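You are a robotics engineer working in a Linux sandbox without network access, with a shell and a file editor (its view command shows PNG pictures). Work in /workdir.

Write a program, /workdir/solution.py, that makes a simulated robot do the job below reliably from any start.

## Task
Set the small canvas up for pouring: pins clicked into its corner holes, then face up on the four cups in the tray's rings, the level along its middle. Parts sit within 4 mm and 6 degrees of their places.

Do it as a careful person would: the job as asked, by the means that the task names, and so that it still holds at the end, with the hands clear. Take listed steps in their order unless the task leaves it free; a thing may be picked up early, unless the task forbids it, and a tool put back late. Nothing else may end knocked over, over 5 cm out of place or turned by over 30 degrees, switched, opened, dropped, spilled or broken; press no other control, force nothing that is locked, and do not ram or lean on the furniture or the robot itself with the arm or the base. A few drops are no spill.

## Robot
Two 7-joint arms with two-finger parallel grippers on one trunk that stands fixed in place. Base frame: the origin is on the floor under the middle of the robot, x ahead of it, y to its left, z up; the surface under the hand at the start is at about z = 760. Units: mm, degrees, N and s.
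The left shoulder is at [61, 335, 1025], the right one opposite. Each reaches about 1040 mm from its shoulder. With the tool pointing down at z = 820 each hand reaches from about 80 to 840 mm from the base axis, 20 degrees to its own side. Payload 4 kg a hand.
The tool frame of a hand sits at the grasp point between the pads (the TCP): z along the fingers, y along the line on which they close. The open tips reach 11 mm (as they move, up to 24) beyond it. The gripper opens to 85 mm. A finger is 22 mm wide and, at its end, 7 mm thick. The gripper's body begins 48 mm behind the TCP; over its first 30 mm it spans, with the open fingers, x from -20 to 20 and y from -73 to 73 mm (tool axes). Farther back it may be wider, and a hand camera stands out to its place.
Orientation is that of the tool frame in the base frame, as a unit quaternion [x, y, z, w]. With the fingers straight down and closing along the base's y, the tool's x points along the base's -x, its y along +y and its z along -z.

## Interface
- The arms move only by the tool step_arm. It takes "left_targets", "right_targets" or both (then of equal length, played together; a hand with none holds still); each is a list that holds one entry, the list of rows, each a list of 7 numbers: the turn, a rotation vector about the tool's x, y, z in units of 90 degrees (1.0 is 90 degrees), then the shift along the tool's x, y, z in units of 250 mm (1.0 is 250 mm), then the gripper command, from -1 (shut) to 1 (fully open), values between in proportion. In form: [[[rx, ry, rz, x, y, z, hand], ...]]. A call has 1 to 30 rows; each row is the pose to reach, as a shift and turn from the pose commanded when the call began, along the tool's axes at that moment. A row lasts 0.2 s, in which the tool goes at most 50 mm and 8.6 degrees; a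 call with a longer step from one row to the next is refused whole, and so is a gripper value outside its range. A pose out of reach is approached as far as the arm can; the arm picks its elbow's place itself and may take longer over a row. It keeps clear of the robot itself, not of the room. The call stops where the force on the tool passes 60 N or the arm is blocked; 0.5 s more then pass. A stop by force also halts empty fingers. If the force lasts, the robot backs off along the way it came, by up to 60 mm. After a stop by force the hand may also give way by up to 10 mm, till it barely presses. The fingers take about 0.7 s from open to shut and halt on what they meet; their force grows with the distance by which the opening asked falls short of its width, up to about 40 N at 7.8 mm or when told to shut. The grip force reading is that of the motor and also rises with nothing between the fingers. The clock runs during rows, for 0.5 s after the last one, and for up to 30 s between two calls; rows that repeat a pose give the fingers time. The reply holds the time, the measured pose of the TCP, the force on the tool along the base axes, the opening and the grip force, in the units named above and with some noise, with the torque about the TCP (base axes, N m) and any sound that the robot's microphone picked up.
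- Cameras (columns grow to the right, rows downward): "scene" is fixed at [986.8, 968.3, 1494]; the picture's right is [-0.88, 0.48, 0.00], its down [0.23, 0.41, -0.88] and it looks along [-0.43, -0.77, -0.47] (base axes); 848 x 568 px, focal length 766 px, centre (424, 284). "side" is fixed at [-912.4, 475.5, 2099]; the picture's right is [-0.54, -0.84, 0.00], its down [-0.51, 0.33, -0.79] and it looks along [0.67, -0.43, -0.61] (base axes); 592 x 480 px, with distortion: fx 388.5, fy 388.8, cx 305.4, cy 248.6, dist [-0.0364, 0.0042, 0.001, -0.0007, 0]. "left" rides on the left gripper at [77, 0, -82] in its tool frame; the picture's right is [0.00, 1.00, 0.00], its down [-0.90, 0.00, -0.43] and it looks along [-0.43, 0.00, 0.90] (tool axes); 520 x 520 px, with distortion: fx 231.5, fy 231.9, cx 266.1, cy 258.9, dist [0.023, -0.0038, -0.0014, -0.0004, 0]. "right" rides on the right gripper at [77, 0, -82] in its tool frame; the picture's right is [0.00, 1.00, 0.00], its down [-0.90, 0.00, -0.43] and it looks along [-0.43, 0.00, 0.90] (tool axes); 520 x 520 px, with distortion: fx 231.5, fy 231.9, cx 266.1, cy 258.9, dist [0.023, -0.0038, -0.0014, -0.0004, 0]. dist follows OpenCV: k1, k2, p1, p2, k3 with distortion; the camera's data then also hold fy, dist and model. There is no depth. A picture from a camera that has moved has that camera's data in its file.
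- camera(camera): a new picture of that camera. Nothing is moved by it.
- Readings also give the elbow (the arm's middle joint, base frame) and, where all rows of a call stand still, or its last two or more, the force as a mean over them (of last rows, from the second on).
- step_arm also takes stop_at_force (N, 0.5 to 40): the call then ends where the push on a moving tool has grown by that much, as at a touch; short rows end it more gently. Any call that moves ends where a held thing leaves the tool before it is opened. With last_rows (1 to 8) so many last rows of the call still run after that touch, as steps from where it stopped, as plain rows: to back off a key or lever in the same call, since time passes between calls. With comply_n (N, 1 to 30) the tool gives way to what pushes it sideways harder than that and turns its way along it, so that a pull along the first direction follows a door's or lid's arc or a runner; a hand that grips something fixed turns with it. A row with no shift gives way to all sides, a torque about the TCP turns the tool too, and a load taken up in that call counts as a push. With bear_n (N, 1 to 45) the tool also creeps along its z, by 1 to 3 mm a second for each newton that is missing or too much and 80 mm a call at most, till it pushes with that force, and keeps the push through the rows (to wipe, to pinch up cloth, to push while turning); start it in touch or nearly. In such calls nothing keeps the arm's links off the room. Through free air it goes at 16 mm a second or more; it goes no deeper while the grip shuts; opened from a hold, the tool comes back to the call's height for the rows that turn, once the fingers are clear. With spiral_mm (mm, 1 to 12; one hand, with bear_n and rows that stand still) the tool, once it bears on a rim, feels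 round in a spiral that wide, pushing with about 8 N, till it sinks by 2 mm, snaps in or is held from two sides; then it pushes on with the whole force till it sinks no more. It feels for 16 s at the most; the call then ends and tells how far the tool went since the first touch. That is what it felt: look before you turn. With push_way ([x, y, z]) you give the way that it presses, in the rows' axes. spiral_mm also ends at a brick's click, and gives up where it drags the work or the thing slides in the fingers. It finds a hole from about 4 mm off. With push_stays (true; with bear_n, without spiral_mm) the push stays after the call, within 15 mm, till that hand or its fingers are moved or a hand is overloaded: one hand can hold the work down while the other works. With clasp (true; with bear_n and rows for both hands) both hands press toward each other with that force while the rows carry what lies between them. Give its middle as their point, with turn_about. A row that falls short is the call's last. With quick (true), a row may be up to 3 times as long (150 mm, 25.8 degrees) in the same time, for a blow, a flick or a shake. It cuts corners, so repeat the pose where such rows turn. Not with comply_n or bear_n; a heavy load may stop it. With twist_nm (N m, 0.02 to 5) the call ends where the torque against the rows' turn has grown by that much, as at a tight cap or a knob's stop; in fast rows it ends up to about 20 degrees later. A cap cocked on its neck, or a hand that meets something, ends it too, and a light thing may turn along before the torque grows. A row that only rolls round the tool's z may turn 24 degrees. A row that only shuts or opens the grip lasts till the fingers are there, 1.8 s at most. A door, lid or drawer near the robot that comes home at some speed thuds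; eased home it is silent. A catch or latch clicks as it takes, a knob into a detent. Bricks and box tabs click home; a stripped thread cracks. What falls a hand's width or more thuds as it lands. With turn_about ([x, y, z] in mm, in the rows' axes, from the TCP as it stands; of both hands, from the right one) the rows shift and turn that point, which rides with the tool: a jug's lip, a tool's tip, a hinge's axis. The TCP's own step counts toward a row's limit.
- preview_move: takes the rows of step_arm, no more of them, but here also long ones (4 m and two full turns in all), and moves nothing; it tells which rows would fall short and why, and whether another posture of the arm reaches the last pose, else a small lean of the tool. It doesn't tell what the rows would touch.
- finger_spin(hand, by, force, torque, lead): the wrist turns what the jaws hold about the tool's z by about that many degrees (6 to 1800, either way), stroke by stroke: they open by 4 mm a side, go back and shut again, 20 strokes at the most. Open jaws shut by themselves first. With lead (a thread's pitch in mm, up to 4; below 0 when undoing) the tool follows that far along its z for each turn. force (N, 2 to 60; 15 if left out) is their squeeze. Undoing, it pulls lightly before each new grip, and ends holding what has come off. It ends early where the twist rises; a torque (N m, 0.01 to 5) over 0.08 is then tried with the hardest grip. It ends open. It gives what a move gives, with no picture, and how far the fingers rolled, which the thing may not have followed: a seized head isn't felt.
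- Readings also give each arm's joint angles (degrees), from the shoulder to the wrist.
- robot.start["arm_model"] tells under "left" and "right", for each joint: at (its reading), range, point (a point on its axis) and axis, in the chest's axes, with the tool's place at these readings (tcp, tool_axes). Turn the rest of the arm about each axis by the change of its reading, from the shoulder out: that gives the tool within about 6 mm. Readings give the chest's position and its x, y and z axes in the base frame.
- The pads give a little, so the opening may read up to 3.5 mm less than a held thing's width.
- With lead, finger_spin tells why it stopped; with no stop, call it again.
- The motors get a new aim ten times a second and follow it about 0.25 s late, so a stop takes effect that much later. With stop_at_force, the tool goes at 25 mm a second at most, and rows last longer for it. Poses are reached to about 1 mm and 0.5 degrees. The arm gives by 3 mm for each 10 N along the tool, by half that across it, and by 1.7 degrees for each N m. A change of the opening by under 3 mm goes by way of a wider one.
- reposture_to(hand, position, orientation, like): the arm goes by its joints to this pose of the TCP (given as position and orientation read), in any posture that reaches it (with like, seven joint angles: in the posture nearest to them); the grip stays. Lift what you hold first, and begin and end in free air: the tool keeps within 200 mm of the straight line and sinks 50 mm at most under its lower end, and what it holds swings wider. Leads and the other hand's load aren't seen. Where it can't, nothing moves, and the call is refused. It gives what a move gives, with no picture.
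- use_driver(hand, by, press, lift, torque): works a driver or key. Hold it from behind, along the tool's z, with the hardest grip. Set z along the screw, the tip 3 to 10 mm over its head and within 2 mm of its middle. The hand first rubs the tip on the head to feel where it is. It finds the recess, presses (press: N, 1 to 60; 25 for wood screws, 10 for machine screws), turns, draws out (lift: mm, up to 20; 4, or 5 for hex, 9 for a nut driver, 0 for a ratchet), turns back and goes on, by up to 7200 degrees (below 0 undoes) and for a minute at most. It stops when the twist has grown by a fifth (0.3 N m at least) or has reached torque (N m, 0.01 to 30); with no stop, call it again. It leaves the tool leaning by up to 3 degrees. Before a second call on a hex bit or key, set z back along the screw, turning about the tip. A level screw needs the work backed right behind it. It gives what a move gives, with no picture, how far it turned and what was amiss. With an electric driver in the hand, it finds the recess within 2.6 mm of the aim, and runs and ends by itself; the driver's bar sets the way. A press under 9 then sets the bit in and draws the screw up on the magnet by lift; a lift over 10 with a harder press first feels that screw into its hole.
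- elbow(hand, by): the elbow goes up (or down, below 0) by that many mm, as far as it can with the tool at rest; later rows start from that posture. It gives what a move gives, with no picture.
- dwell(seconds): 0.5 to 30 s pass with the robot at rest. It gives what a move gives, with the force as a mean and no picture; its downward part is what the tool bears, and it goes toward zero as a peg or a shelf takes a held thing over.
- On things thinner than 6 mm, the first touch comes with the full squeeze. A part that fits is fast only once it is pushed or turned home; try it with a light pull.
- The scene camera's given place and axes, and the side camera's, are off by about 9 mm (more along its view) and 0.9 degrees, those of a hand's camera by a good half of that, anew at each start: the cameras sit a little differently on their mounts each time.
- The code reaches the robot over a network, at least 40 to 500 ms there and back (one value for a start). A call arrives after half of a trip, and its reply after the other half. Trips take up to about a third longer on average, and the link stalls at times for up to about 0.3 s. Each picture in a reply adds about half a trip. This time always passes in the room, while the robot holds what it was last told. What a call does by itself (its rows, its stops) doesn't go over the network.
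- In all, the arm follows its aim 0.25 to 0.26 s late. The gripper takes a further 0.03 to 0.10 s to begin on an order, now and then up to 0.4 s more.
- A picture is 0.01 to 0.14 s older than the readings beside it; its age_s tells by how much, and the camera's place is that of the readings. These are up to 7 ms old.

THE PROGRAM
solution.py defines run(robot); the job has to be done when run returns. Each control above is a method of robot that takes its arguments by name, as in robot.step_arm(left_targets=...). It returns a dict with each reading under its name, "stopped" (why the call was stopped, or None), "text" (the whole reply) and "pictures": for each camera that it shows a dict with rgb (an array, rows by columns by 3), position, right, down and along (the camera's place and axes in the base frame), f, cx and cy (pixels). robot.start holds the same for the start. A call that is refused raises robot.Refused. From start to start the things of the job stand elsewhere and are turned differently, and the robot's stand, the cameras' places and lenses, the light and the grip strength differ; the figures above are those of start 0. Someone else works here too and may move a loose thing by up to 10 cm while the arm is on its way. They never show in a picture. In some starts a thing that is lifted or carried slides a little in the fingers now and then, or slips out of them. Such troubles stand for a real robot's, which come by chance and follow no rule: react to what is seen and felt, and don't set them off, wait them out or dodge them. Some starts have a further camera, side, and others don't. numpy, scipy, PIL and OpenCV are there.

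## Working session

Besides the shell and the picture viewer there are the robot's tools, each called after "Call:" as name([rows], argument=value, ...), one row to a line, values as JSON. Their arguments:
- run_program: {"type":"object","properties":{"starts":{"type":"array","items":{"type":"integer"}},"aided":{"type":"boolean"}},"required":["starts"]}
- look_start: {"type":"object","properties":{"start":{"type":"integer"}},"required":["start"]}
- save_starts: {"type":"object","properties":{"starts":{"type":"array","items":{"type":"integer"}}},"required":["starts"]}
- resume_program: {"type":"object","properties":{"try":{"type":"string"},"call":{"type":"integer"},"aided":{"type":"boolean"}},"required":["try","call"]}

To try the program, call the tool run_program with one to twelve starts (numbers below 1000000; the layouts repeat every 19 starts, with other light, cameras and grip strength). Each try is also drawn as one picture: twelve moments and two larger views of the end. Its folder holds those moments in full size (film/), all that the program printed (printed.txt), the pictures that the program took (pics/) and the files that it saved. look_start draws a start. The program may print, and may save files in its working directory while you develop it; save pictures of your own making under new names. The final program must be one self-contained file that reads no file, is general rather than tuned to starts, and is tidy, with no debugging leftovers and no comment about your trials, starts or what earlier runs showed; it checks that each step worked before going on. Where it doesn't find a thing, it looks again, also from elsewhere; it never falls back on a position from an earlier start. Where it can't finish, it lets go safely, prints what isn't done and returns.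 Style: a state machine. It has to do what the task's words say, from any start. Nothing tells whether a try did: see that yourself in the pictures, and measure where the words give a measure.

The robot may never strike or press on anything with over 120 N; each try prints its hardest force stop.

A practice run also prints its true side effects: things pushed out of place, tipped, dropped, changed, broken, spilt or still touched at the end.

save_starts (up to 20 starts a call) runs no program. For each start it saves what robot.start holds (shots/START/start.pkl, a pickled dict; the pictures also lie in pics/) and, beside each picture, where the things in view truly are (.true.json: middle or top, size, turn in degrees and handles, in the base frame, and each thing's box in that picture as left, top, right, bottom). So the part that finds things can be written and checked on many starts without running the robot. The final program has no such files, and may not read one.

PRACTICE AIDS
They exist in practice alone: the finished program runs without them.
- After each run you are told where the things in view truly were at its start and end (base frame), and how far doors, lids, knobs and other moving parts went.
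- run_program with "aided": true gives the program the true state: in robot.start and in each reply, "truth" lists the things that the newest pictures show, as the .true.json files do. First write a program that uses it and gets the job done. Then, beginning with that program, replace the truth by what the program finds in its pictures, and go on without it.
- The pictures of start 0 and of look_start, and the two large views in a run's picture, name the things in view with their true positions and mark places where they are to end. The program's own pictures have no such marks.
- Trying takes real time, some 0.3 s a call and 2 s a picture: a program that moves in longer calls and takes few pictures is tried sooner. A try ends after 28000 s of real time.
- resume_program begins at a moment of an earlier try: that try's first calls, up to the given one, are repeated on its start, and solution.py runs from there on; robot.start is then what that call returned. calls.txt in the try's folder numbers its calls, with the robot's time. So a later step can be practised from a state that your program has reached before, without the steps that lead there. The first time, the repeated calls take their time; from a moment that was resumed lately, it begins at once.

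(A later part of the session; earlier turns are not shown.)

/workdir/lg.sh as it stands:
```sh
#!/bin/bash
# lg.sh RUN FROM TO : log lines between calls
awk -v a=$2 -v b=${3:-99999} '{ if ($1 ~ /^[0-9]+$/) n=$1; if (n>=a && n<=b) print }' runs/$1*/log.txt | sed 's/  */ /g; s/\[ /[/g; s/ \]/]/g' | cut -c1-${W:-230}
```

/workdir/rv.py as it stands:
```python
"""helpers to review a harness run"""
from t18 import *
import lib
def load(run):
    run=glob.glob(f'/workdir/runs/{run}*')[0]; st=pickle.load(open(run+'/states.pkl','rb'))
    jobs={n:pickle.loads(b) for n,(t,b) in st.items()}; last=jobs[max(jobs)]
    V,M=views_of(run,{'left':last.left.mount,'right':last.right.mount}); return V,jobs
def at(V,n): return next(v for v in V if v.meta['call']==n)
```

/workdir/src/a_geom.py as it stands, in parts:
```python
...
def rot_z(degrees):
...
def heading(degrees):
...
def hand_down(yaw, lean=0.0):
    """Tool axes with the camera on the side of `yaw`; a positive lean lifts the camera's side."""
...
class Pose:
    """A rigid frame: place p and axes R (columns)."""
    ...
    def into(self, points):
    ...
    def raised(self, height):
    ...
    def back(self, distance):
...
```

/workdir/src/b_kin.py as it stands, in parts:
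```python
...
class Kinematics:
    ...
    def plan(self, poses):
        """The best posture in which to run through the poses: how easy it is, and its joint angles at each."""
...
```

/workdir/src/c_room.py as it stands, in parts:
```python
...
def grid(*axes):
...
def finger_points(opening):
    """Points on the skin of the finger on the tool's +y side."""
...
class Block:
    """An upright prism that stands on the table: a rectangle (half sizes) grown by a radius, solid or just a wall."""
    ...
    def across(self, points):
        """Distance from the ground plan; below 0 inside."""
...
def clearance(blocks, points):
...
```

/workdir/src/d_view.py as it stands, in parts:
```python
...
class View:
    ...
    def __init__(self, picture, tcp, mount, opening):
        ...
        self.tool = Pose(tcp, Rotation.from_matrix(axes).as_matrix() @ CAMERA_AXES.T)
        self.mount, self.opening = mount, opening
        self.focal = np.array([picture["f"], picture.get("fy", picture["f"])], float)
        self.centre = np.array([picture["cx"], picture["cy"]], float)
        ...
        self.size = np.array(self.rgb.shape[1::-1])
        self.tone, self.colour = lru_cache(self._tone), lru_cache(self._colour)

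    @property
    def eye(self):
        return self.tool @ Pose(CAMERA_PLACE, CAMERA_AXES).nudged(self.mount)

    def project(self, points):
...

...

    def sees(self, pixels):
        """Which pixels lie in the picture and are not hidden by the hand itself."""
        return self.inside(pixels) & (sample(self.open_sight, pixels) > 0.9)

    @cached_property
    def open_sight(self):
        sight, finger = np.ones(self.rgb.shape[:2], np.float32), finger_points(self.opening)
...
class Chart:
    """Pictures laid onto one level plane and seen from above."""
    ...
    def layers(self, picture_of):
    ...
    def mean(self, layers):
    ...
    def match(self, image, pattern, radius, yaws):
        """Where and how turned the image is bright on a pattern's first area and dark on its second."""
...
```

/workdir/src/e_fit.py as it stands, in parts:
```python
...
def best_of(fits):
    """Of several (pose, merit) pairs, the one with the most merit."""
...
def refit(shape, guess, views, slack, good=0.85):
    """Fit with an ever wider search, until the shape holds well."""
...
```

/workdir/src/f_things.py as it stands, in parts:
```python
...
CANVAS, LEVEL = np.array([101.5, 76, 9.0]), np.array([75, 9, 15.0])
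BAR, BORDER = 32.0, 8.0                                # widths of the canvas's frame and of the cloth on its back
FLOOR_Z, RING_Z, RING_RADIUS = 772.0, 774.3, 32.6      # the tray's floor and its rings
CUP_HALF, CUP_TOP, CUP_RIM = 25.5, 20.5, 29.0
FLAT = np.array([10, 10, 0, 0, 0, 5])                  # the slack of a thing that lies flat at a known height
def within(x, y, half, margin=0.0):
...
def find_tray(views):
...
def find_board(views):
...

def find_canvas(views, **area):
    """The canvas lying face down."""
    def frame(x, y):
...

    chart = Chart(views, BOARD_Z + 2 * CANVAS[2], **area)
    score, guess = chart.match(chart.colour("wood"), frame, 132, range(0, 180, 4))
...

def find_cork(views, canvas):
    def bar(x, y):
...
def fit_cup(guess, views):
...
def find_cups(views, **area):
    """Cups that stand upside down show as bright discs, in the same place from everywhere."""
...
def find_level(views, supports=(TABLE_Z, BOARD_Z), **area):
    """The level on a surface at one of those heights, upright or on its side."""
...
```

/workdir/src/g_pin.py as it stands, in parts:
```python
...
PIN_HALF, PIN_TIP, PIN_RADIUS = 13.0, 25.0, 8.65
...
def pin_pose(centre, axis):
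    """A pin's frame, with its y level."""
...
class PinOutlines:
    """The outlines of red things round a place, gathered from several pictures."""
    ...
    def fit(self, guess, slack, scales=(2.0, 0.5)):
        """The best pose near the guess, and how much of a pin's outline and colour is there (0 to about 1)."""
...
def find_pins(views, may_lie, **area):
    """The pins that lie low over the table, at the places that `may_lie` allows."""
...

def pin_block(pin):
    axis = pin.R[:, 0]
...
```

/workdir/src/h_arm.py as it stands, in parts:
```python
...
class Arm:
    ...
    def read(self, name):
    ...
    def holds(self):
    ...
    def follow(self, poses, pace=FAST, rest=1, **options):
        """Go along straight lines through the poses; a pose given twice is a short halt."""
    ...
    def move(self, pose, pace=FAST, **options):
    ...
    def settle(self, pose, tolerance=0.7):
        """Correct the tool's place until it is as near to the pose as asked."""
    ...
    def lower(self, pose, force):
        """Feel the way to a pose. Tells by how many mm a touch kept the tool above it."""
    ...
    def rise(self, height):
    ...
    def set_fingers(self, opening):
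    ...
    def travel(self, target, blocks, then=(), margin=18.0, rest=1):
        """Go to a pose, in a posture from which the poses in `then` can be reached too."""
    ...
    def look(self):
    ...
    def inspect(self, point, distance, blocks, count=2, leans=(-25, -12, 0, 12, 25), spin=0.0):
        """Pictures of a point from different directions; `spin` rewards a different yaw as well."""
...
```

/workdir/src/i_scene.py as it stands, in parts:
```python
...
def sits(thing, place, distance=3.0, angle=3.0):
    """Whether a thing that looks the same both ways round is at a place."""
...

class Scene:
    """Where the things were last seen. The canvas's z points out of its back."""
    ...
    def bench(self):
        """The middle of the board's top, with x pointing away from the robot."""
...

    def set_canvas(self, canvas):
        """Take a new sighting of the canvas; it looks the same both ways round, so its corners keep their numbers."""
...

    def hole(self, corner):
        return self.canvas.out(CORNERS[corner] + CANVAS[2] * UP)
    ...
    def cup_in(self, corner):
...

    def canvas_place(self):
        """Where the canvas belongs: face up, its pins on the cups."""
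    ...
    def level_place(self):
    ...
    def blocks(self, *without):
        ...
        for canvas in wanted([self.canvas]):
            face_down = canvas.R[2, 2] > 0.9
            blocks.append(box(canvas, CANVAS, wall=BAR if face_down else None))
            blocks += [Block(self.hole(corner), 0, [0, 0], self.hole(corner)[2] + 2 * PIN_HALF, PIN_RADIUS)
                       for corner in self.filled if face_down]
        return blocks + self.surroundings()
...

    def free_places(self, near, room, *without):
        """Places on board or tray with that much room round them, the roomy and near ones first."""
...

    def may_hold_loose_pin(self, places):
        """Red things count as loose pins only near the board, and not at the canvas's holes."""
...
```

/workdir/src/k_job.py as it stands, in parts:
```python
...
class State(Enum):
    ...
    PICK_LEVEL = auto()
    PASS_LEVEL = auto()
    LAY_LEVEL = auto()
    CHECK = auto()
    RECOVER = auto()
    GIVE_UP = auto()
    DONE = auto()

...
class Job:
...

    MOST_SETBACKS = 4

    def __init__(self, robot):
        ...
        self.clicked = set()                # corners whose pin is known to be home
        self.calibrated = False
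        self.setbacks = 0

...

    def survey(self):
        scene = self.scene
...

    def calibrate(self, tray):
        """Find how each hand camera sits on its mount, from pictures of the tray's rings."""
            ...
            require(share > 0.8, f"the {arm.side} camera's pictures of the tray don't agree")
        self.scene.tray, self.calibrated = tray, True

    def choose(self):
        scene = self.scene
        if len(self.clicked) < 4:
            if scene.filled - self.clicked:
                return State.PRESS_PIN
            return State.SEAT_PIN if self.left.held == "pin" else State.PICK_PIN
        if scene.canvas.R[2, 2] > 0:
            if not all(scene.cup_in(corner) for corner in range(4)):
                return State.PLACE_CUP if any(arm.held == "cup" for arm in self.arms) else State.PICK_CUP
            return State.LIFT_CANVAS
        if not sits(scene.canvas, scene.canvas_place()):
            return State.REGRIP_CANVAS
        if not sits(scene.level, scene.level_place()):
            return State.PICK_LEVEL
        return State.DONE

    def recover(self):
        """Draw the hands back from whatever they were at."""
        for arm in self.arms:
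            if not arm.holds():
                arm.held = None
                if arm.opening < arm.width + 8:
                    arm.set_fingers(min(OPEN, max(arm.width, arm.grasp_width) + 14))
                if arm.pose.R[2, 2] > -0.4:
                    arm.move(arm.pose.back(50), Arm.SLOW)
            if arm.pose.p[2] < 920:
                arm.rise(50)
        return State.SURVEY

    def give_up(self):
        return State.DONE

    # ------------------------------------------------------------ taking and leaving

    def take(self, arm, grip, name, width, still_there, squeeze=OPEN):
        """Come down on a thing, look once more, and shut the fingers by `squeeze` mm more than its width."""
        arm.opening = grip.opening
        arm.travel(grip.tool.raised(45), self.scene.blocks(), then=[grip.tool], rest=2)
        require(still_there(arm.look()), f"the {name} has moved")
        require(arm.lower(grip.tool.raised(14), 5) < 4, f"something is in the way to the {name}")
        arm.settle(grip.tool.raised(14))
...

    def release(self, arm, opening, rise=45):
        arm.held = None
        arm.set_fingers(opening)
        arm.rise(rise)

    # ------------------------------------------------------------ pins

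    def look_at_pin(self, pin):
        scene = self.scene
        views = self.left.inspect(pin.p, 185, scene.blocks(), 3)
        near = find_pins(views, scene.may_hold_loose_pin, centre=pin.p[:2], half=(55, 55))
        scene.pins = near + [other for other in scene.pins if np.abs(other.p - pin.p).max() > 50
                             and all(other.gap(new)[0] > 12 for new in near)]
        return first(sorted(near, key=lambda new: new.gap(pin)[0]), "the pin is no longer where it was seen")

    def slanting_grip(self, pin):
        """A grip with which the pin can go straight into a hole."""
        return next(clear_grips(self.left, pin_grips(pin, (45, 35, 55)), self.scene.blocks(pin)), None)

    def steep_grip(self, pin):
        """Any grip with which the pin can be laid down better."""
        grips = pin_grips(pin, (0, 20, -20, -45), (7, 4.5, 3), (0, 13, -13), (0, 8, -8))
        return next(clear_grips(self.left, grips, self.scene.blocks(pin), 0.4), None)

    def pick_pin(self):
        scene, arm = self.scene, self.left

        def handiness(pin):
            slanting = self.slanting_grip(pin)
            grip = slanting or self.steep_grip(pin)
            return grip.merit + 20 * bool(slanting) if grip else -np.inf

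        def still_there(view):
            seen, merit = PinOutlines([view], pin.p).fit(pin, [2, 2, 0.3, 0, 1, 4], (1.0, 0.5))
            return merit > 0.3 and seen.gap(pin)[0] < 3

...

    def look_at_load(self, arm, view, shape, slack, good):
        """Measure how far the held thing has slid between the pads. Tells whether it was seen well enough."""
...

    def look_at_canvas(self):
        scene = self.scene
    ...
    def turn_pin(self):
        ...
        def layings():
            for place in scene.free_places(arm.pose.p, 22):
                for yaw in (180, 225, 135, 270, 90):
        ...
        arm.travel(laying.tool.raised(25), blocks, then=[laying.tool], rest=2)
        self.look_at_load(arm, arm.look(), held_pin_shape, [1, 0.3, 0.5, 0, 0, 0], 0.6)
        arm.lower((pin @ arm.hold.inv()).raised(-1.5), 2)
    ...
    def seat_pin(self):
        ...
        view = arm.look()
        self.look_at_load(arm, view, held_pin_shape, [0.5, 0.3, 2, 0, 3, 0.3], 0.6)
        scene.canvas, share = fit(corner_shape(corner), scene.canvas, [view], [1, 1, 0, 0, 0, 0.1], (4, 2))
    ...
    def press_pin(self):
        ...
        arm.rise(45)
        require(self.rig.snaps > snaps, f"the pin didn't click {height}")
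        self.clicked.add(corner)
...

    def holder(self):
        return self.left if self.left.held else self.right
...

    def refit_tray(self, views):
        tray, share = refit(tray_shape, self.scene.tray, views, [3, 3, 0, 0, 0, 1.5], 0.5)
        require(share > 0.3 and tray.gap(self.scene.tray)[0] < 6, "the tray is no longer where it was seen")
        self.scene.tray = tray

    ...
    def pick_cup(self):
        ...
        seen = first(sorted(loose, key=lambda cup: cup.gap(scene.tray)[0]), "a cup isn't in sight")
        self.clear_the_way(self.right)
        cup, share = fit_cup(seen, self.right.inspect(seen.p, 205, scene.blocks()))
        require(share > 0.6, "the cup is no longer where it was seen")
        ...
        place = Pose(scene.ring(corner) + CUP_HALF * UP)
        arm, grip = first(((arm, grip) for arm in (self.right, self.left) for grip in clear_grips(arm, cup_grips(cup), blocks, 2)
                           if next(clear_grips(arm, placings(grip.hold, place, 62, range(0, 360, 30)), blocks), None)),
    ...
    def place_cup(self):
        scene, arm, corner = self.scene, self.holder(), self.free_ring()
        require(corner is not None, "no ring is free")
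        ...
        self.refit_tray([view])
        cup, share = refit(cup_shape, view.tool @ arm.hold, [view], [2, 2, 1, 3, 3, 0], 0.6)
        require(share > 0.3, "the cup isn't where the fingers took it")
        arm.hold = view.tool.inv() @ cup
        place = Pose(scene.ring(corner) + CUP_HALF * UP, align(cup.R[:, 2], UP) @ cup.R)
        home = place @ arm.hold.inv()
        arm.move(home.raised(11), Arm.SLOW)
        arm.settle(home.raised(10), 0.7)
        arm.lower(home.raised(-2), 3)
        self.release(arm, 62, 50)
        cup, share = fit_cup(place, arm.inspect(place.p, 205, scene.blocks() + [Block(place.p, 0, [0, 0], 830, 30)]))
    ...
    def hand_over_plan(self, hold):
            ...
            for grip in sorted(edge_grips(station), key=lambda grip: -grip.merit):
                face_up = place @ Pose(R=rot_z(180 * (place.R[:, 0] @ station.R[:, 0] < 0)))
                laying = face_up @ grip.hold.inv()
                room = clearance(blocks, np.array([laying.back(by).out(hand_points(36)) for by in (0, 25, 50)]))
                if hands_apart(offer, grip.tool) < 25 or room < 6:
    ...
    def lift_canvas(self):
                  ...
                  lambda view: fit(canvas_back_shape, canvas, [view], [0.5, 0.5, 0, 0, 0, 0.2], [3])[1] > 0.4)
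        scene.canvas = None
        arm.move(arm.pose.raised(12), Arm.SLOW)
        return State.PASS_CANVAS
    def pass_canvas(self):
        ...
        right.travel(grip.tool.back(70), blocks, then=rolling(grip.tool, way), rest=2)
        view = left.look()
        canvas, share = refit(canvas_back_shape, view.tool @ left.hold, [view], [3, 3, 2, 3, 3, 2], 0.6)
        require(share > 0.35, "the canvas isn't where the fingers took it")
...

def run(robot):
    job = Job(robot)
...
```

View /workdir/v/a.png

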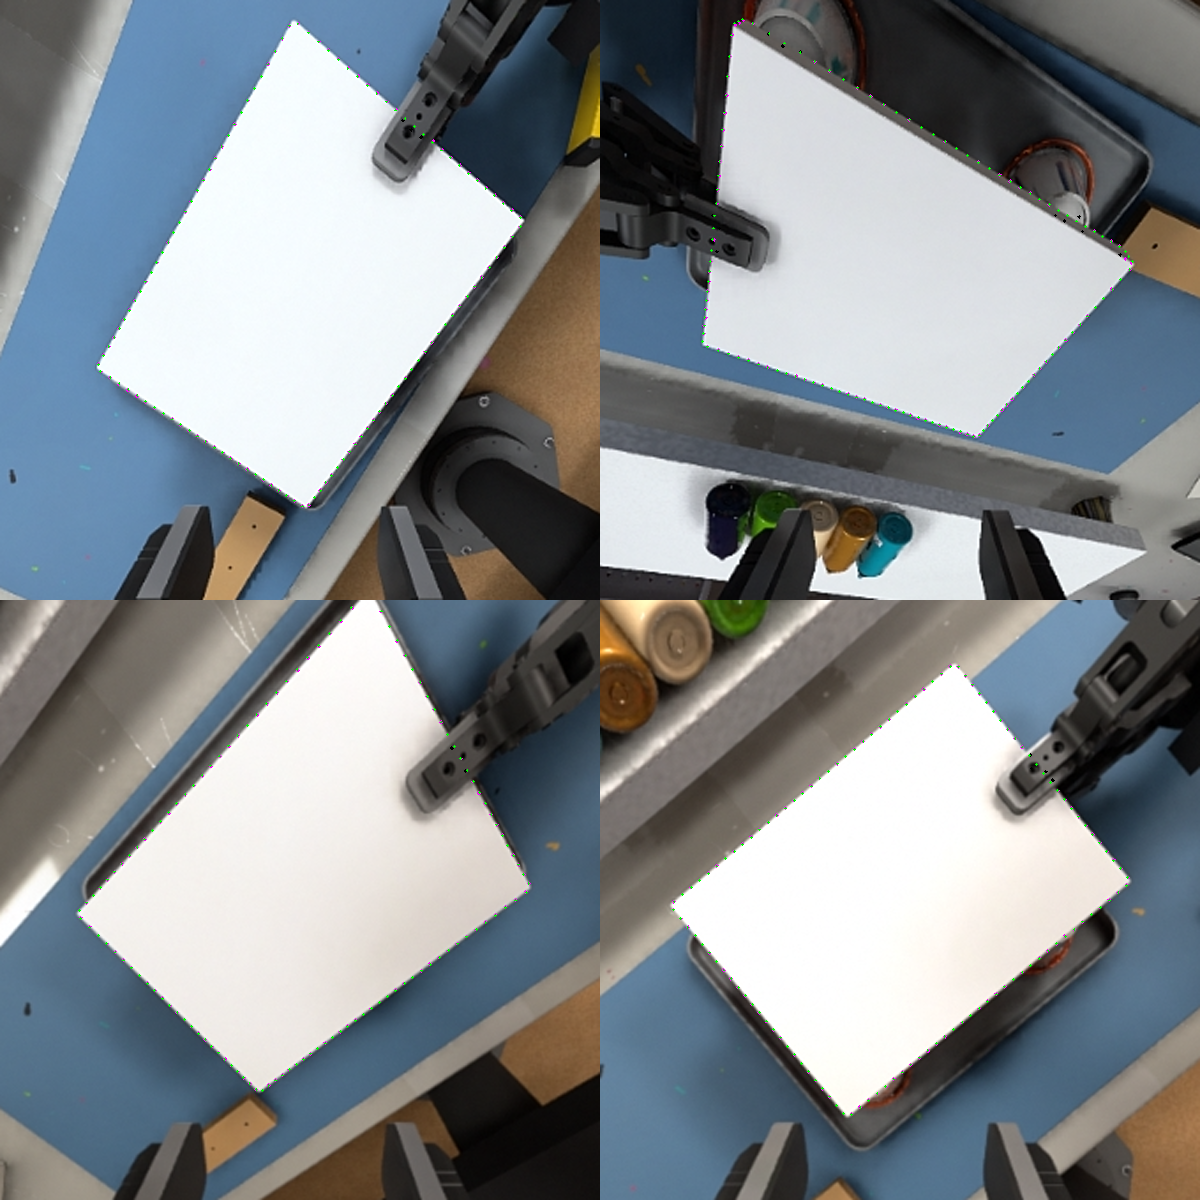

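```bash
cd /workdir; python - <<'E'
p='src/k_job.py'; s=open(p).read()
def between(a,b,new):
    global s
    i=s.index(a); j=s.index(b,i) if b else len(s); s=s[:i]+new+s[j:]
s=s.replace("    PASS_LEVEL = auto()\n","    STAND_LEVEL = auto()\n").replace("    GIVE_UP = auto()\n","    FINISH = auto()\n    GIVE_UP = auto()\n")
s=s.replace("MOST_SETBACKS = 4","MOST_SETBACKS = 6")
between("    def survey(self):","    def calibrate",'''    def look_round(self):
        """Pictures of the whole table, each time from slightly different places."""
        scene, views = self.scene, []
        blocks = scene.blocks() if scene.board else [Block([600, 0], 0, [500, 900], 900)]
        shift = 35 * (self.setbacks % 3 > 0) * heading(137.0 * self.setbacks)
        for arm in self.arms:
            arm.travel(arm.home, blocks)
        for arm in self.arms:
            if arm.held != "canvas":
                for x, y, lean in ((480, 380, 5), (630, 380, 8), (630, 130, 8), (480, 130, 5)):
                    arm.travel(Pose([x, y * arm.sign, 1060] + shift, hand_down(0, lean)), blocks, rest=2)
                    views.append(arm.look())
                arm.travel(arm.home, blocks)
        return views

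    def survey(self):
        scene, views = self.scene, self.look_round()
        if scene.tray is None:
            self.calibrate(find_tray(views))
        scene.board = scene.board or find_board(views)
        require(scene.board, "the board isn't in sight")
        if not self.holder("canvas"):
            scene.canvas = same_way(find_canvas_back(views) or find_canvas_face(views), scene.canvas)
            require(scene.canvas, "the canvas isn't in sight")
        if not scene.tray_is_covered():
            tray = find_tray(views)
            require(tray, "the tray isn't in sight")
            scene.tray = fit(tray_shape, same_way(tray, scene.tray), views, FLAT, (5, 3, 2))[0]
            scene.cups = [cup for cup, share in find_cups(views)[:4] if share > 0.6]
        if face_down(scene.canvas):
            scene.filled = {corner for corner in range(4) if pin_stands(views, scene.hole(corner))}
            self.clicked &= scene.filled
            scene.pins = find_pins(views, scene.may_hold_loose_pin)
        scene.cork = find_cork(views, scene.canvas)
        scene.level = None if self.holder("level") else self.search_level(views)
        return State.CHOOSE

''')
s=s.replace("self.scene.tray, self.calibrated = tray, True","self.scene.tray = tray").replace("        self.calibrated = False\n","")
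between("    def choose(self):","    # ------------------------------------------------------------ taking",'''    def choose(self):
        """The next step, from what is known of the table and the hands."""
        scene = self.scene
        if self.holder("pin"):
            return State.TURN_PIN
        if self.holder("cup"):
            return State.PLACE_CUP
        if self.holder("level"):
            return self.level_step()
        if self.left.held:
            return State.PASS_CANVAS
        if face_down(scene.canvas) and len(self.clicked) < 4:
            return State.PRESS_PIN if scene.filled - self.clicked else State.PICK_PIN
        if not scene.cups_stand():
            return State.PICK_CUP
        if self.right.held:
            return State.LAY_CANVAS
        if face_down(scene.canvas):
            return State.LIFT_CANVAS
        if not sits(scene.canvas, scene.canvas_place()):
            return State.REGRIP_CANVAS
        return State.FINISH if sits(scene.level, scene.level_place()) else State.PICK_LEVEL

    def recover(self):
        """Draw the hands back from whatever they were at."""
        if self.right.held == "canvas" and self.right.holds():
            self.left.held = None
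        for arm in self.arms:
            if not arm.holds():
                arm.held = None
                if arm.opening < arm.width + 8:
                    arm.set_fingers(min(OPEN, max(arm.width, arm.grasp_width) + 14))
                if arm.pose.R[2, 2] > -0.4:
                    arm.move(arm.pose.back(50), Arm.SLOW)
            if arm.pose.p[2] < 920 or arm.pose.R[2, 2] < -0.4 and arm.pose.p[2] < 1000:
                arm.rise(50)
        return State.PASS_CANVAS if self.left.held == "canvas" else State.SURVEY

    def finish(self):
        for arm in self.arms:
            arm.travel(arm.home, self.scene.blocks())
        print("The canvas is set up for pouring.")
        return State.DONE

    def give_up(self):
        """Put down what the hands hold, take them away, and tell what is missing."""
        scene = self.scene
        for arm in self.arms:
            try:
                if arm.holds():
                    self.put_down(arm)
                arm.rise(max(0.0, arm.home.p[2] - arm.pose.p[2]))
            except Setback as setback:
                print(f"While letting go: {setback}")
        cups_stand = scene.tray is not None and scene.cups_stand()
        canvas_sits = cups_stand and sits(scene.canvas, scene.canvas_place())
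        steps = {"pins in the canvas": len(self.clicked) == 4, "cups in the rings": cups_stand,
                 "canvas on the cups": canvas_sits,
                 "level on the canvas": canvas_sits and sits(scene.level, scene.level_place())}
        print("Not done:", ", ".join(step for step, done in steps.items() if not done) or "parking the hands")
        return State.DONE

''')
between("    def release(self","    # ------------------------------------------------------------ pins",'''    def release(self, arm, opening, rise=45):
        """Open the fingers and take them away: a level hand goes back first."""
        arm.held = None
        arm.set_fingers(opening)
        if arm.pose.R[2, 2] > -0.4:
            arm.move(arm.pose.back(50), Arm.SLOW)
        arm.rise(rise)

    def put_down(self, arm):
        """Set the held thing down, turned as it is, on the freest place in reach."""
        skin, thing = arm.skin() @ arm.pose.R.T, arm.pose @ arm.hold
        offset = (arm.pose.p - thing.p) * [1, 1, 0] - skin[:, 2].min() * UP
        poses = (Pose(place + offset, arm.pose.R) for place in self.scene.free_places(thing.p, 80, 0))
        pose = first((pose for pose in poses if reach_ease(arm, pose) > 0), f"there is no place for the {arm.held}")
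        arm.travel(pose.raised(40), self.scene.blocks(), then=[pose])
        arm.lower(pose.raised(-3), 2)
        self.release(arm, min(OPEN, arm.width + 18))

    def holder(self, name):
        return next((arm for arm in self.arms if arm.held == name), None)

    def clear_the_way(self, arm):
        """Park the other arm."""
        other = self.right if arm is self.left else self.left
        if other.pose.gap(other.home)[0] > 30:
            other.travel(other.home, self.scene.blocks())

    def look_at_load(self, arm, views, shape, slack, good):
        """Measure how far the held thing has slid between the pads. Tells whether it was seen well enough."""
        thing, share = refit(shape, arm.pose @ arm.hold, views, slack, good + 0.25)
        if share > good:
            arm.hold = arm.pose.inv() @ thing
        return share > good

''')
i=s.index("    def look_at_load(self, arm, view,"); j=s.index("    def look_at_canvas"); s=s[:i]+s[j:]
s=s.replace("look_at_load(arm, arm.look(),","look_at_load(arm, [arm.look()],").replace("look_at_load(arm, view,","look_at_load(arm, [view],")
s=s.replace("scene.free_places(arm.pose.p, 22)","scene.free_places(arm.pose.p, 47, 22)")
s=s.replace('''        require(self.rig.snaps > snaps, f"the pin didn't click {height}")''','''        require(self.rig.snaps > snaps or abs(height) < 2, "the pin doesn't click home")''')
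between("    def holder(self):","    def refit_tray","")
s=s.replace('''        self.clear_the_way(self.right)
        cup, share = fit_cup(seen, self.right.inspect(seen.p, 205, scene.blocks()))''','''        arms = [arm for arm in (self.right, self.left) if not arm.held]
        self.clear_the_way(arms[0])
        cup, share = fit_cup(seen, arms[0].inspect(seen.p, 205, scene.blocks()))''').replace("for arm in (self.right, self.left) for grip in clear_grips(arm, cup_grips","for arm in arms for grip in clear_grips(arm, cup_grips")
s=s.replace('''self.scene, self.holder(), self.free_ring()''','''self.scene, self.holder("cup"), self.free_ring()''')
s=s.replace('''        cup, share = refit(cup_shape, view.tool @ arm.hold, [view], [2, 2, 1, 3, 3, 0], 0.6)
        require(share > 0.3, "the cup isn't where the fingers took it")
        arm.hold = view.tool.inv() @ cup
''','''        require(self.look_at_load(arm, [view], cup_shape, [2, 2, 1, 3, 3, 0], 0.3), "the cup isn't where the fingers took it")
        cup = arm.pose @ arm.hold
''')
s=s.replace('''                face_up = place @ Pose(R=rot_z(180 * (place.R[:, 0] @ station.R[:, 0] < 0)))
                laying = face_up @ grip.hold.inv()
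''','''                laying = same_way(place, station) @ grip.hold.inv()
''')
between("        view = left.look()\n","def run(robot)",'''        require(self.look_at_load(left, [left.look()], canvas_back_shape, [3, 3, 2, 3, 3, 2], 0.35),
                "the canvas isn't where the fingers took it")
        canvas = left.pose @ left.hold
        self.pinch_edge(canvas, grip)
        self.release(left, 50, 70)
        left.travel(left.home, blocks + [Block(canvas.p, 90, [400, 100], canvas.p[2] + 80)])
        right.follow(rolling(right.pose, way), Arm.CARRY)
        return State.LAY_CANVAS

    def pinch_edge(self, canvas, grip):
        arm, tool = self.right, canvas @ grip.hold.inv()
        arm.move(tool.back(35), Arm.CARRY)
        require(not arm.move(tool, Arm.SLOW, stop_at_force=4), "the right fingers don't get round the canvas")
        arm.settle(tool, 1.2)
        self.shut(arm, "canvas", canvas, 2 * CANVAS[2])

    def lay_canvas(self):
        """The right hand lays the canvas on the cups while the left one watches."""
        scene, left, arm = self.scene, self.left, self.right

        def place():
            return same_way(scene.canvas_place(), arm.pose @ arm.hold) @ arm.hold.inv()

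        def watch(point, distance):
            return left.inspect(point, distance, scene.blocks() + [Block(arm.pose.back(80).p, 90, [240, 110], arm.pose.p[2] + 80)])

        waits = (place().back(back).raised(height) for back in (190, 150, 110, 70) for height in (25, 55))
        arm.travel(first((wait for wait in waits if arm.kin.plan([wait, place()])[0] > 0
                          and clearance(scene.blocks(), wait.out(arm.skin())) > 15), "the tray is out of reach"),
                   scene.blocks(), then=[place()], margin=12)
        self.check_cups(watch(scene.tray.p, 300), arm.pose @ arm.hold)
        arm.travel(place().raised(22), scene.blocks(), margin=10)
        for height in (8, 4):
            require(self.look_at_load(arm, watch(scene.canvas_place().p, 260), canvas_face_shape, [4, 4, 2, 2, 2, 3], 0.5),
                    "the canvas isn't where the fingers took it")
            arm.move(place().raised(height), Arm.SLOW)
            arm.settle(place().raised(height), 0.8)
        require(arm.lower(place().raised(-3), 1.5) < 6, "something is in the way of the canvas")
        scene.canvas = arm.pose @ arm.hold
        self.release(arm, 36, 90)
        return State.CHECK

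    def check_cups(self, views, canvas):
        """Make sure that the cups still stand in their rings, as far as the canvas doesn't hide them."""
        scene = self.scene
        for view in views:
            view.hide(canvas.out(LOADS["canvas"]))
        self.refit_tray(views)
        for cup in scene.cups:
            in_sight = np.mean([view.sees(view.project(cup.out(LOADS["cup"]))) for view in views])
            seen, share = fit(cup_shape, cup, views, [1, 1, 0.3, 1, 1, 0], (3, 2))
            require(in_sight < 0.5 or share > 0.35 and seen.gap(cup)[0] < 4, "a cup has left its ring")

    def check(self):
        """Measure how canvas and level sit."""
        scene, arm = self.scene, self.left
        self.clear_the_way(arm)
        views = arm.inspect(scene.canvas_place().p, 260, scene.blocks(), 3)
        canvas, share = refit(canvas_face_shape, scene.canvas, views, [4, 4, 2, 2, 2, 3])
        require(share > 0.5, "the canvas isn't where it was put")
        scene.canvas = canvas
        if sits(scene.level, scene.level_place(), 30, 30):
            scene.level = self.search_level(views, centre=canvas.p[:2], half=(130, 130))
            require(scene.level, "the level isn't where it was put")
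        return State.CHOOSE

    def regrip_canvas(self):
        """Take the canvas again that lies face up, but not in its place."""
        scene, arm = self.scene, self.right
        self.clear_the_way(arm)
        blocks = scene.blocks(scene.canvas)
        grip = first((grip for grip in clear_grips(arm, edge_grips(scene.canvas), blocks, 3)
                      if arm.kin.plan([grip.tool, same_way(scene.canvas_place(), scene.canvas) @ grip.hold.inv()])[0] > 0),
                     "the canvas's edge is out of reach")
        arm.opening = grip.opening
        arm.travel(grip.tool.back(70), scene.blocks(), then=[grip.tool], margin=10)
        self.pinch_edge(scene.canvas, grip)
        scene.canvas = None
        arm.move(arm.pose.raised(20), Arm.SLOW)
        return State.LAY_CANVAS

    # ------------------------------------------------------------ the level

    def search_level(self, views, **area):
        """The level on the face-up canvas, or else on table, board or tray."""
        canvas = self.scene.canvas
        on_top = canvas and not face_down(canvas) and find_level(views, [canvas.p[2] + CANVAS[2]], centre=canvas.p[:2], half=(130, 130))
        return on_top or find_level(views, **area)

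    def level_step(self):
        """A level that is held by its sides can be laid; one held by top and bottom has to be stood up first."""
        return State.LAY_LEVEL if abs(self.holder("level").hold.R[1, 1]) > 0.7 else State.STAND_LEVEL

    def level_standings(self, arm, hold):
        """Ways to stand the level on the canvas with the fingers just beyond its edge."""
        scene = self.scene
        grips = []
        for x, y, yaw in product((-1, 1), (-1, 1), (0, 90, 180, 270)):
            held_end = rot_z(yaw)[:, 0] * np.sign(hold.inv().p[0])
            place = np.array([x, y, 0]) * (CANVAS - 30) * np.abs(np.cross(UP, held_end)) + held_end * (CANVAS - 39)
            grips.append(Grip(scene.level_place() @ Pose(place, rot_z(yaw)) @ hold.inv(), 46, hold))
        return clear_grips(arm, grips, scene.blocks(scene.level), 3)

    def pick_level(self):
        scene = self.scene
        require(scene.level, "the level isn't in sight")
        arms = sorted(self.arms, key=lambda arm: np.linalg.norm(scene.level.p - arm.kin.shoulder) + 100 * arm.sign)
        self.clear_the_way(arms[0])
        views = arms[0].inspect(scene.level.p, 215, scene.blocks())
        level = self.search_level(views, centre=scene.level.p[:2], half=(120, 120))
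        require(level, "the level is no longer where it was seen")
        scene.level, upright = level, level.R[2, 2] > 0.7
        blocks = scene.blocks(level)

        def can_finish(arm, hold):
            onward = (clear_grips(arm, placings(hold, scene.level_place(), 40, (0, 180)), blocks) if upright
                      else self.level_standings(arm, hold))
            return next(onward, None)

        grips = list(level_grips(level, (0, 12, -12) if upright else (58, -58)))
        arm, grip = first(((arm, grip) for arm in arms for grip in clear_grips(arm, grips, blocks) if can_finish(arm, grip.hold)),
                          "the level can't be taken")
        self.clear_the_way(arm)
        self.take(arm, grip, "level", level_width(level),
                  lambda view: fit(level_shape, level, [view], [0.5, 0.5, 0, 0, 0, 0.2], [3])[1] > 0.3)
        scene.level = None
        arm.rise(25)
        return self.level_step()

    def stand_level(self):
        scene, arm = self.scene, self.holder("level")
        home = first(self.level_standings(arm, arm.hold), "the level can't be stood up").tool
        arm.travel(home.raised(20), scene.blocks(), then=[home, home.back(50)], margin=12, rest=2)
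        place = home @ arm.hold
        self.look_at_load(arm, [arm.look()], level_shape, [3, 2, 0.3, 0.3, 0.3, 3], 0.4)
        self.set_down(arm, place, 1)
        scene.level = arm.pose @ arm.hold
        self.release(arm, 46, 70)
        return State.PICK_LEVEL

    def lay_level(self):
        scene, arm = self.scene, self.holder("level")
        home = self.placing(arm, scene.level_place(), 40, (0, 180))
        arm.travel(home.raised(25), scene.blocks(), then=[home], rest=2)
        view, place = arm.look(), home @ arm.hold
        self.look_at_load(arm, [view], level_shape, [3, 0.3, 2, 0.3, 3, 0.3], 0.4)
        self.set_down(arm, place, 1.5)
        scene.level = arm.pose @ arm.hold
        self.release(arm, 40, 50)
        return State.CHECK


''')
s=s.replace('''    def release(self''','''    def set_down(self, arm, place, force):
        """Bring the held thing to a pose from above, until it bears on what is under it."""
        home = place @ arm.hold.inv()
        arm.move(home.raised(11), Arm.SLOW)
        arm.settle(home.raised(10), 0.7)
        arm.lower(home.raised(-3), force)

    def release(self''')
s=s.replace('''        home = place @ arm.hold.inv()
        arm.move(home.raised(11), Arm.SLOW)
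        arm.settle(home.raised(10), 0.7)
        arm.lower(home.raised(-2), 3)
        self.release(arm, 62, 50)''','''        self.set_down(arm, place, 3)
        self.release(arm, 62, 50)''')
s=s.replace("        scene.canvas = None\n        arm.move(arm.pose.raised(12), Arm.SLOW)","        scene.canvas = None\n        arm.move(arm.pose.raised(12), Arm.SLOW)")
open(p,'w').write(s)

p='src/i_scene.py'; s=open(p).read()
between("    def set_canvas","    def hole","")
s=s.replace('''class Scene:''','''def same_way(thing, before):
    """The pose of a thing that looks the same both ways round, with its x as near as can be to that of another pose."""
    turned = thing is not None and before is not None and thing.R[:, 0] @ before.R[:, 0] < 0
    return thing @ Pose(R=rot_z(180)) if turned else thing


def face_down(canvas):
    return canvas is not None and canvas.R[2, 2] > 0


class Scene:''')
s=s.replace('''    def canvas_place''','''    def cups_stand(self):
        return all(self.cup_in(corner) for corner in range(4))

    def tray_is_covered(self):
        return self.canvas is not None and not face_down(self.canvas) and self.canvas.gap(self.canvas_place())[0] < 120

    def canvas_place''')
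s=s.replace('''            face_down = canvas.R[2, 2] > 0.9
            blocks.append(box(canvas, CANVAS, wall=BAR if face_down else None))''','''            blocks.append(box(canvas, CANVAS, wall=BAR if face_down(canvas) else None))''').replace("for corner in self.filled if face_down]","for corner in self.filled if face_down(canvas)]")
between("    def free_places","    def may_hold",'''    def free_places(self, near, room, least):
        """Places on board or tray that have that much room round them, or the least that will do; near ones first."""
        places = self.bench.out(grid(np.arange(-120, 121, 20), np.arange(-340, 341, 20), [0]))
        places[:, 2] = [self.support(place) for place in places]
        standing = [block for block in self.blocks() if block.frame.p[2] > FLOOR_Z + 1]
        free = np.min([block.across(places) for block in standing], 0)
        if self.canvas is not None:
            free[within(*np.abs(self.canvas.into(places))[:, :2].T, CANVAS)] = -1
        order = np.argsort(0.03 * np.linalg.norm(places - near, axis=1) - np.minimum(free, room))
        return [places[i] for i in order if free[i] >= least]

''')
open(p,'w').write(s)

p='src/f_things.py'; s=open(p).read()
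s=s.replace('def find_canvas(views, **area):','def find_canvas_back(views):').replace("BOARD_Z + 2 * CANVAS[2], **area)","BOARD_Z + 2 * CANVAS[2])")
s=s.replace('''def find_cork''','''def find_canvas_face(views):
    """The canvas face up, standing on its pins on the cups or on the board."""
    def face(x, y):
        return within(x, y, CANVAS, -4), within(x, y, CANVAS, 22) & ~within(x, y, CANVAS, 4)

    fits = []
    for support in (FLOOR_Z + 2 * CUP_HALF, BOARD_Z):
        chart = Chart(views, support + 2 * PIN_HALF + 2 * CANVAS[2], half=(260, 500))
        score, guess = chart.match(chart.mean(chart.layers(lambda view: view.tone("white"))), face, 160, range(0, 180, 4))
        if score > 40:
            fits.append(refit(canvas_face_shape, Pose(guess.p - CANVAS[2] * UP, hand_down(guess.yaw)), views, [8, 8, 10, 8, 8, 4]))
    pose, share = best_of(fits)
    return pose if share > 0.5 else None


def find_cork''')
open(p,'w').write(s)

p='src/g_pin.py'; s=open(p).read()
s=s.replace('''def pin_block''','''def pin_stands(views, hole):
    """Whether a pin stands in that hole."""
    upright = pin_pose(hole + (PIN_HALF + 1) * UP, -UP)
    pin, merit = PinOutlines(views, upright.p).fit(upright, [3, 1, 1, 0, 3, 3], (1.0, 0.5))
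    return merit > 0.35 and np.linalg.norm(pin.out([PIN_HALF, 0, 0])[:2] - hole[:2]) < 3.5


def pin_block''')
open(p,'w').write(s)

p='src/d_view.py'; s=open(p).read()
between("    @cached_property\n    def open_sight","    @cached_property\n    def planes",'''    def hide(self, corners):
        """From now on, don't heed the part of the picture that a convex body covers."""
        hull = cv2.convexHull(np.round(self.project(corners)).astype(np.int32))
        cv2.fillConvexPoly(self.open_sight, hull, 0.0)
        cv2.polylines(self.open_sight, [hull], True, 0.0, 5)

''')
s=s.replace('''        self.mount, self.opening = mount, opening
''','''        self.mount = mount
''').replace('''lru_cache(self._colour)
''','''lru_cache(self._colour)
        self.open_sight, finger = np.ones(self.rgb.shape[:2], np.float32), finger_points(opening)
        for part in (finger, finger * [1, -1, 1], grid([-20, 20], [-45, 45], [-46, -80])):
            self.hide(self.tool.out(part))
''').replace("are not hidden by the hand itself","are not hidden")
open(p,'w').write(s)
E
cat > t32.py <<'E'
from rv import *
for run in('018_start0','018_start2'):
    V,J=load(run)
    for n,j in J.items():
        if j.state.name=='LIFT_CANVAS':
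            vs=[v for v in V if v.tag=='LIFT_CANVAS'][:2]
            for c in range(4):
                u=pin_pose(j.scene.hole(c)+14*UP,-UP); P,q=PinOutlines(vs,u.p).fit(u,[3,1,1,0,3,3],(1.,.5)); print(c,P.p-u.p,q,pin_stands(vs,j.scene.hole(c)))
            print('empty',[pin_stands(V[:8],j.scene.hole(c)) for c in range(4)], find_canvas_face(V[:8]))
    vs=[v for v in V if v.tag=='LAY_CANVAS']; P=find_canvas_face(vs); print(P and (P.p,P.yaw))
E
python t32.py; cat > cfg.py <<'E'
CALL=348; TRY='018'
def stop(job,px,s): return False
E
```

```text
0 [0.12 0.04 0.42] 1.3448549270570385 True
1 [ 0.23 -0.78 -0.34] 1.3808639488578587 True
2 [-0.28 -0.52 -0.06] 0.8377995631758407 True
3 [-0.04 -1.04  0.08] 0.8121651529804128 True
empty [False, False, False, False] None
(array([588.21, -96.12, 877.44]), 84.34889539395945)
0 [ 0.49  0.07 -0.88] 1.3867621086821784 True
1 [ 0.32 -0.37 -0.66] 1.2905782301332165 True
2 [-0.79  0.16 -0.34] 1.128756971089269 True
3 [-0.32 -0.53 -0.3 ] 0.7832643637254314 True
empty [False, False, False, False] None
(array([569.45,   1.28, 876.85]), 89.76190701305775)
```

Call:
resume_program(try="runs/018_start0", call=348, aided=true)

```text
start 0: the program ran to its end; ended at 1142 s after 211 calls; force stops 0; side effects: none; picture: runs/019_start0/film.png
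truly, at the start (base frame, mm): drip tray middle [589.0, -98.0, 776.0], turned 84.0 degrees; riser cup middle [622.0, -312.0, 793.0], turned -63.0 degrees; riser cup middle [584.0, -428.0, 793.0], turned 99.0 degrees; riser cup middle [797.0, -166.0, 793.0], turned -78.0 degrees; riser cup middle [784.0, -298.0, 793.0], turned -71.0 degrees; small canvas middle [695.0, 173.0, 777.0], turned -90.0 degrees; pocket level middle [490.0, -362.0, 783.0], turned 114.0 degrees; giant push pin middle [477.0, 84.0, 777.0], turned -164.0 degrees; giant push pin middle [490.0, 131.0, 777.0], turned 60.0 degrees; giant push pin middle [568.0, 254.0, 777.0], turned 70.0 degrees; giant push pin middle [491.0, 247.0, 777.0], turned -179.0 degrees; cork block middle [535.0, 160.0, 776.0], turned -90.0 degrees; blue work board middle [635.0, -100.0, 764.0], turned -90.0 degrees
truly, at the end (base frame, mm): drip tray middle [589.0, -98.0, 776.0], turned 84.0 degrees; riser cup middle [657.0, -20.0, 797.0], turned -66.0 degrees; riser cup middle [521.0, -176.0, 797.0], turned 103.0 degrees; riser cup middle [641.0, -189.0, 797.0], turned -81.0 degrees; riser cup middle [537.0, -12.0, 796.0], turned -153.0 degrees; small canvas middle [518.0, -538.0, 787.0], turned -88.0 degrees; pocket level middle [490.0, -362.0, 783.0], turned 114.0 degrees; giant push pin middle [454.0, -454.0, 780.0], turned 27.0 degrees; giant push pin middle [544.0, -117.0, 781.0], turned 25.0 degrees; giant push pin middle [592.0, 71.0, 777.0], turned 65.0 degrees; pour stand leaflet middle [625.0, 570.0, 893.0], turned -60.0 degrees; cork block middle [535.0, 160.0, 776.0], turned -90.0 degrees; blue work board middle [635.0, -100.0, 764.0], turned -90.0 degrees
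truly, parts that move: dark blue paint bottle nozzle turns from 0 (shut) to 180 (open) degrees: 0 at the start, 0 to 0 on the way, 0 at the end
379 CHECK: the canvas isn't where it was put
413 LAY_CANVAS: a cup has left its ring
450 PICK_CUP: a cup isn't in sight
488 PICK_CUP: a cup isn't in sight
540 PICK_CUP: the left arm stopped in row 2 (left hand): the held thing left the tool; the commanded pose is now the measured one
553 PICK_CUP: a cup isn't in sight
559 Not done: cups in the rings, canvas on the cups, level on the canvas
calls 559 setbacks 6 real 536
```

```bash
cd /workdir; W=175 ./lg.sh 019_start0 348 382 | cut -c1-175
```

```text
349 step r 14 t707 [606.1 -183.2 904.6] yaw-2 z91 F [0.3 -0.2 0.7] w 17.7 40.2 [-14 70 5 79 -81 102 49] 
350 step r 13 t710 [560.2 -387.5 875.5] yaw-5 z90 F [0.3 0.2 0.8] w 17.7 40.1 [-42 77 -8 67 -57 104 55] 
351 step l 14 t714 [568.6 -55.6 990.5] yaw-60 z0 F [0.2 -0.5 0.1] w 50.4 0.0 [36 51 -5 38 4 91 21] 
352 camera left #0 LAY_CANVAS
 T held canvas err(own axes) [2.8 1.23 -0.2] true yaw/tilt -95.0 180 mine <570.5 -288.7 875.8 y84.7 e0.3 z179.5>
353 step l 20 t720 [610.5 34.6 955.3] yaw-100 z25 F [0. 0.3 -0.1] w 50.4 0.1 [4 47 -26 61 -6 69 80] 
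354 camera left #1 LAY_CANVAS
 T held canvas err(own axes) [2.5 1.26 -0.2] true yaw/tilt -95.0 180 mine <570.5 -288.4 875.8 y84.7 e0.3 z179.5>
 > refit tray_shape from <588.9 -98.0 776.0 y84.5 e0.0 z0.0> [<589.3 -98.2 776.0 y84.3 e0.0 z0.0> 0.75]
 > fit cup_shape from <657.4 -19.0 797.5 y0.1 e0.2 z0.2> [<657.7 -18.6 797.5 y0.1 e0.3 z0.5> 0.90]
 > fit cup_shape from <641.1 -188.5 797.9 y0.1 e0.3 z0.4> [<640.5 -188.0 797.8 y0.1 e0.3 z0.5> 0.85]
 > fit cup_shape from <538.5 -8.3 797.4 y-0.1 e-0.0 z0.4> [<537.9 -7.0 797.4 y-0.1 e-0.2 z0.4> 0.94]
 > fit cup_shape from <521.2 -178.1 797.4 y0.3 e-0.0 z0.2> [<520.9 -177.3 797.4 y0.3 e-0.2 z0.6> 0.85]
355 step r 13 t724 [580.5 -194.6 882.3] yaw-6 z90 F [0.1 0.6 0.1] w 17.7 39.9 [-29 71 -15 87 -68 84 64] 
356 step l 8 t726 [573. -12.8 1020.2] yaw-80 z12 F [-0.4 -0.2 0.3] w 50.4 0.0 [22 39 -15 57 1 76 47] 
357 camera left #2 LAY_CANVAS
 T held canvas err(own axes) [2.88 0.3 -0.42] true yaw/tilt -95.0 179 mine <591.4 -95.8 881.6 y84.3 e-0.3 z179.6>
358 step l 15 t731 [564.2 -108.3 1040.8] yaw-160 z25 F [0.1 -0.2 0.] w 50.4 0.0 [46 47 -15 43 36 86 102] 
359 camera left #3 LAY_CANVAS
 T held canvas err(own axes) [2.88 0.3 -0.42] true yaw/tilt -95.0 179 mine <591.4 -95.8 881.6 y84.3 e-0.3 z179.6>
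 > refit canvas_face_shape from <591.4 -95.8 881.6 y84.3 e-0.3 z179.6> [<592.6 -93.6 880.4 y84.7 e-0.2 z179.4> 0.90]
360 step r 3 t733 [575. -200.1 866.7] yaw-6 z90 F [0. 0.1 0.2] w 17.7 40.2 [-29 73 -15 87 -68 84 66] 
361 step r 2 t734 [576.3 -199.6 867.1] yaw-6 z90 F [0.4 0.5 0.4] w 17.7 39.6 [-29 73 -15 87 -68 84 66] 
362 step l 5 t736 [561.3 -108.1 1040.5] yaw-160 z25 F [-0.2 0. 0.] w 50.4 0.1 [46 46 -15 44 36 86 102] 
363 camera left #4 LAY_CANVAS
 T held canvas err(own axes) [0.5 -0.42 -0.71] true yaw/tilt -96.0 180 mine <589.4 -98.5 866.3 y84.2 e0.1 z179.8>
364 step l 14 t740 [604.9 -11.1 1022.] yaw-100 z12 F [0.1 0.1 -0.1] w 50.4 0.1 [20 49 -21 40 4 89 67] 
365 camera left #5 LAY_CANVAS
 T held canvas err(own axes) [0.4 -0.41 -0.71] true yaw/tilt -96.0 180 mine <589.4 -98.4 866.3 y84.2 e0.1 z179.8>
 > refit canvas_face_shape from <589.4 -98.4 866.3 y84.2 e0.1 z179.8> [<590.0 -98.2 866.4 y84.2 e0.2 z179.8> 0.93]
366 step r 2 t742 [576.6 -199.5 862.3] yaw-6 z90 F [0.2 0.1 -0.1] w 17.7 40.1 [-29 73 -15 86 -67 84 66] 
367 step r 2 t743 [575.6 -199.2 862.7] yaw-6 z90 F [0.1 0.6 -0.3] w 17.7 39.9 [-29 74 -15 87 -67 84 66] 
368 step r 2 t744 [575.5 -199.7 856.1] yaw-6 z90 F [0.4 -0.1 -0.5] w 17.7 40.1 [-29 74 -15 86 -67 84 66] 
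369 step r 3 t746 [575.5 -199.7 856.] yaw-6 z90 F [-0.1 0.1 -0.9] w 36.7 0.4 [-29 74 -15 86 -67 84 66] 
370 step r 6 t748 [570.5 -250.1 856.9] yaw-6 z90 F [-0.5 -0.2 -0.1] w 36.7 0.1 [-33 74 -13 83 -64 88 64] 
371 step r 5 t750 [569.1 -249.4 949.1] yaw-6 z90 F [-0.1 0.8 -0.3] w 36.7 0.0 [-34 63 -14 88 -66 90 58] 
== 371 CHECK real 58
372 step r 19 t755 [400.6 -413.4 1058.6] yaw0 z1 F [0.7 -0.6 0.3] w 36.7 0.0 [-10 6 4 98 -1 76 15] 
373 step l 6 t757 [603.8 -13.5 1020.2] yaw-100 z12 F [0. -0.3 0.1] w 50.4 0.0 [20 49 -21 40 4 88 67] 
374 camera left #6 CHECK
375 step l 12 t761 [563.1 -107.3 1039.6] yaw-160 z25 F [-0.4 -0.1 -0.2] w 50.4 0.0 [46 46 -16 44 36 85 102] 
376 camera left #7 CHECK
377 step l 15 t765 [524.8 -59.2 1017.8] yaw-100 z19 F [1. 1.1 0.2] w 50.4 0.1 [38 30 -11 75 18 59 46] 
378 step l 14 t769 [496.7 -20.1 999.7] yaw-40 z25 F [-0.1 0.2 -0.1] w 50.4 0.1 [36 21 -3 96 0 39 2] 
379 camera left #8 CHECK
 > refit canvas_face_shape from <589.2 -98.3 855.0 y84.2 e0.0 z179.6> [<587.4 -94.5 858.8 y84.1 e0.7 z178.9> 0.22]
!! CHECK: the canvas isn't where it was put
== 379 RECOVER real 73
380 step l 3 t771 [496.7 -20.2 999.6] yaw-40 z25 F [0.2 0.3 -0.1] w 64.2 0.1 [36 21 -3 96 0 39 2] 
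381 step l 3 t773 [495.1 -19.1 1049.7] yaw-40 z25 F [0.3 0.5 0.7] w 64.2 0.0 [36 18 -3 90 0 48 2] 
382 step r 3 t774 [401. -413.3 1058.4] yaw0 z1 F [-0.3 0. 0.4] w 51.2 0.1 [-10 6 4 98 -1 76 15] 
== 382 SURVEY real 77
```

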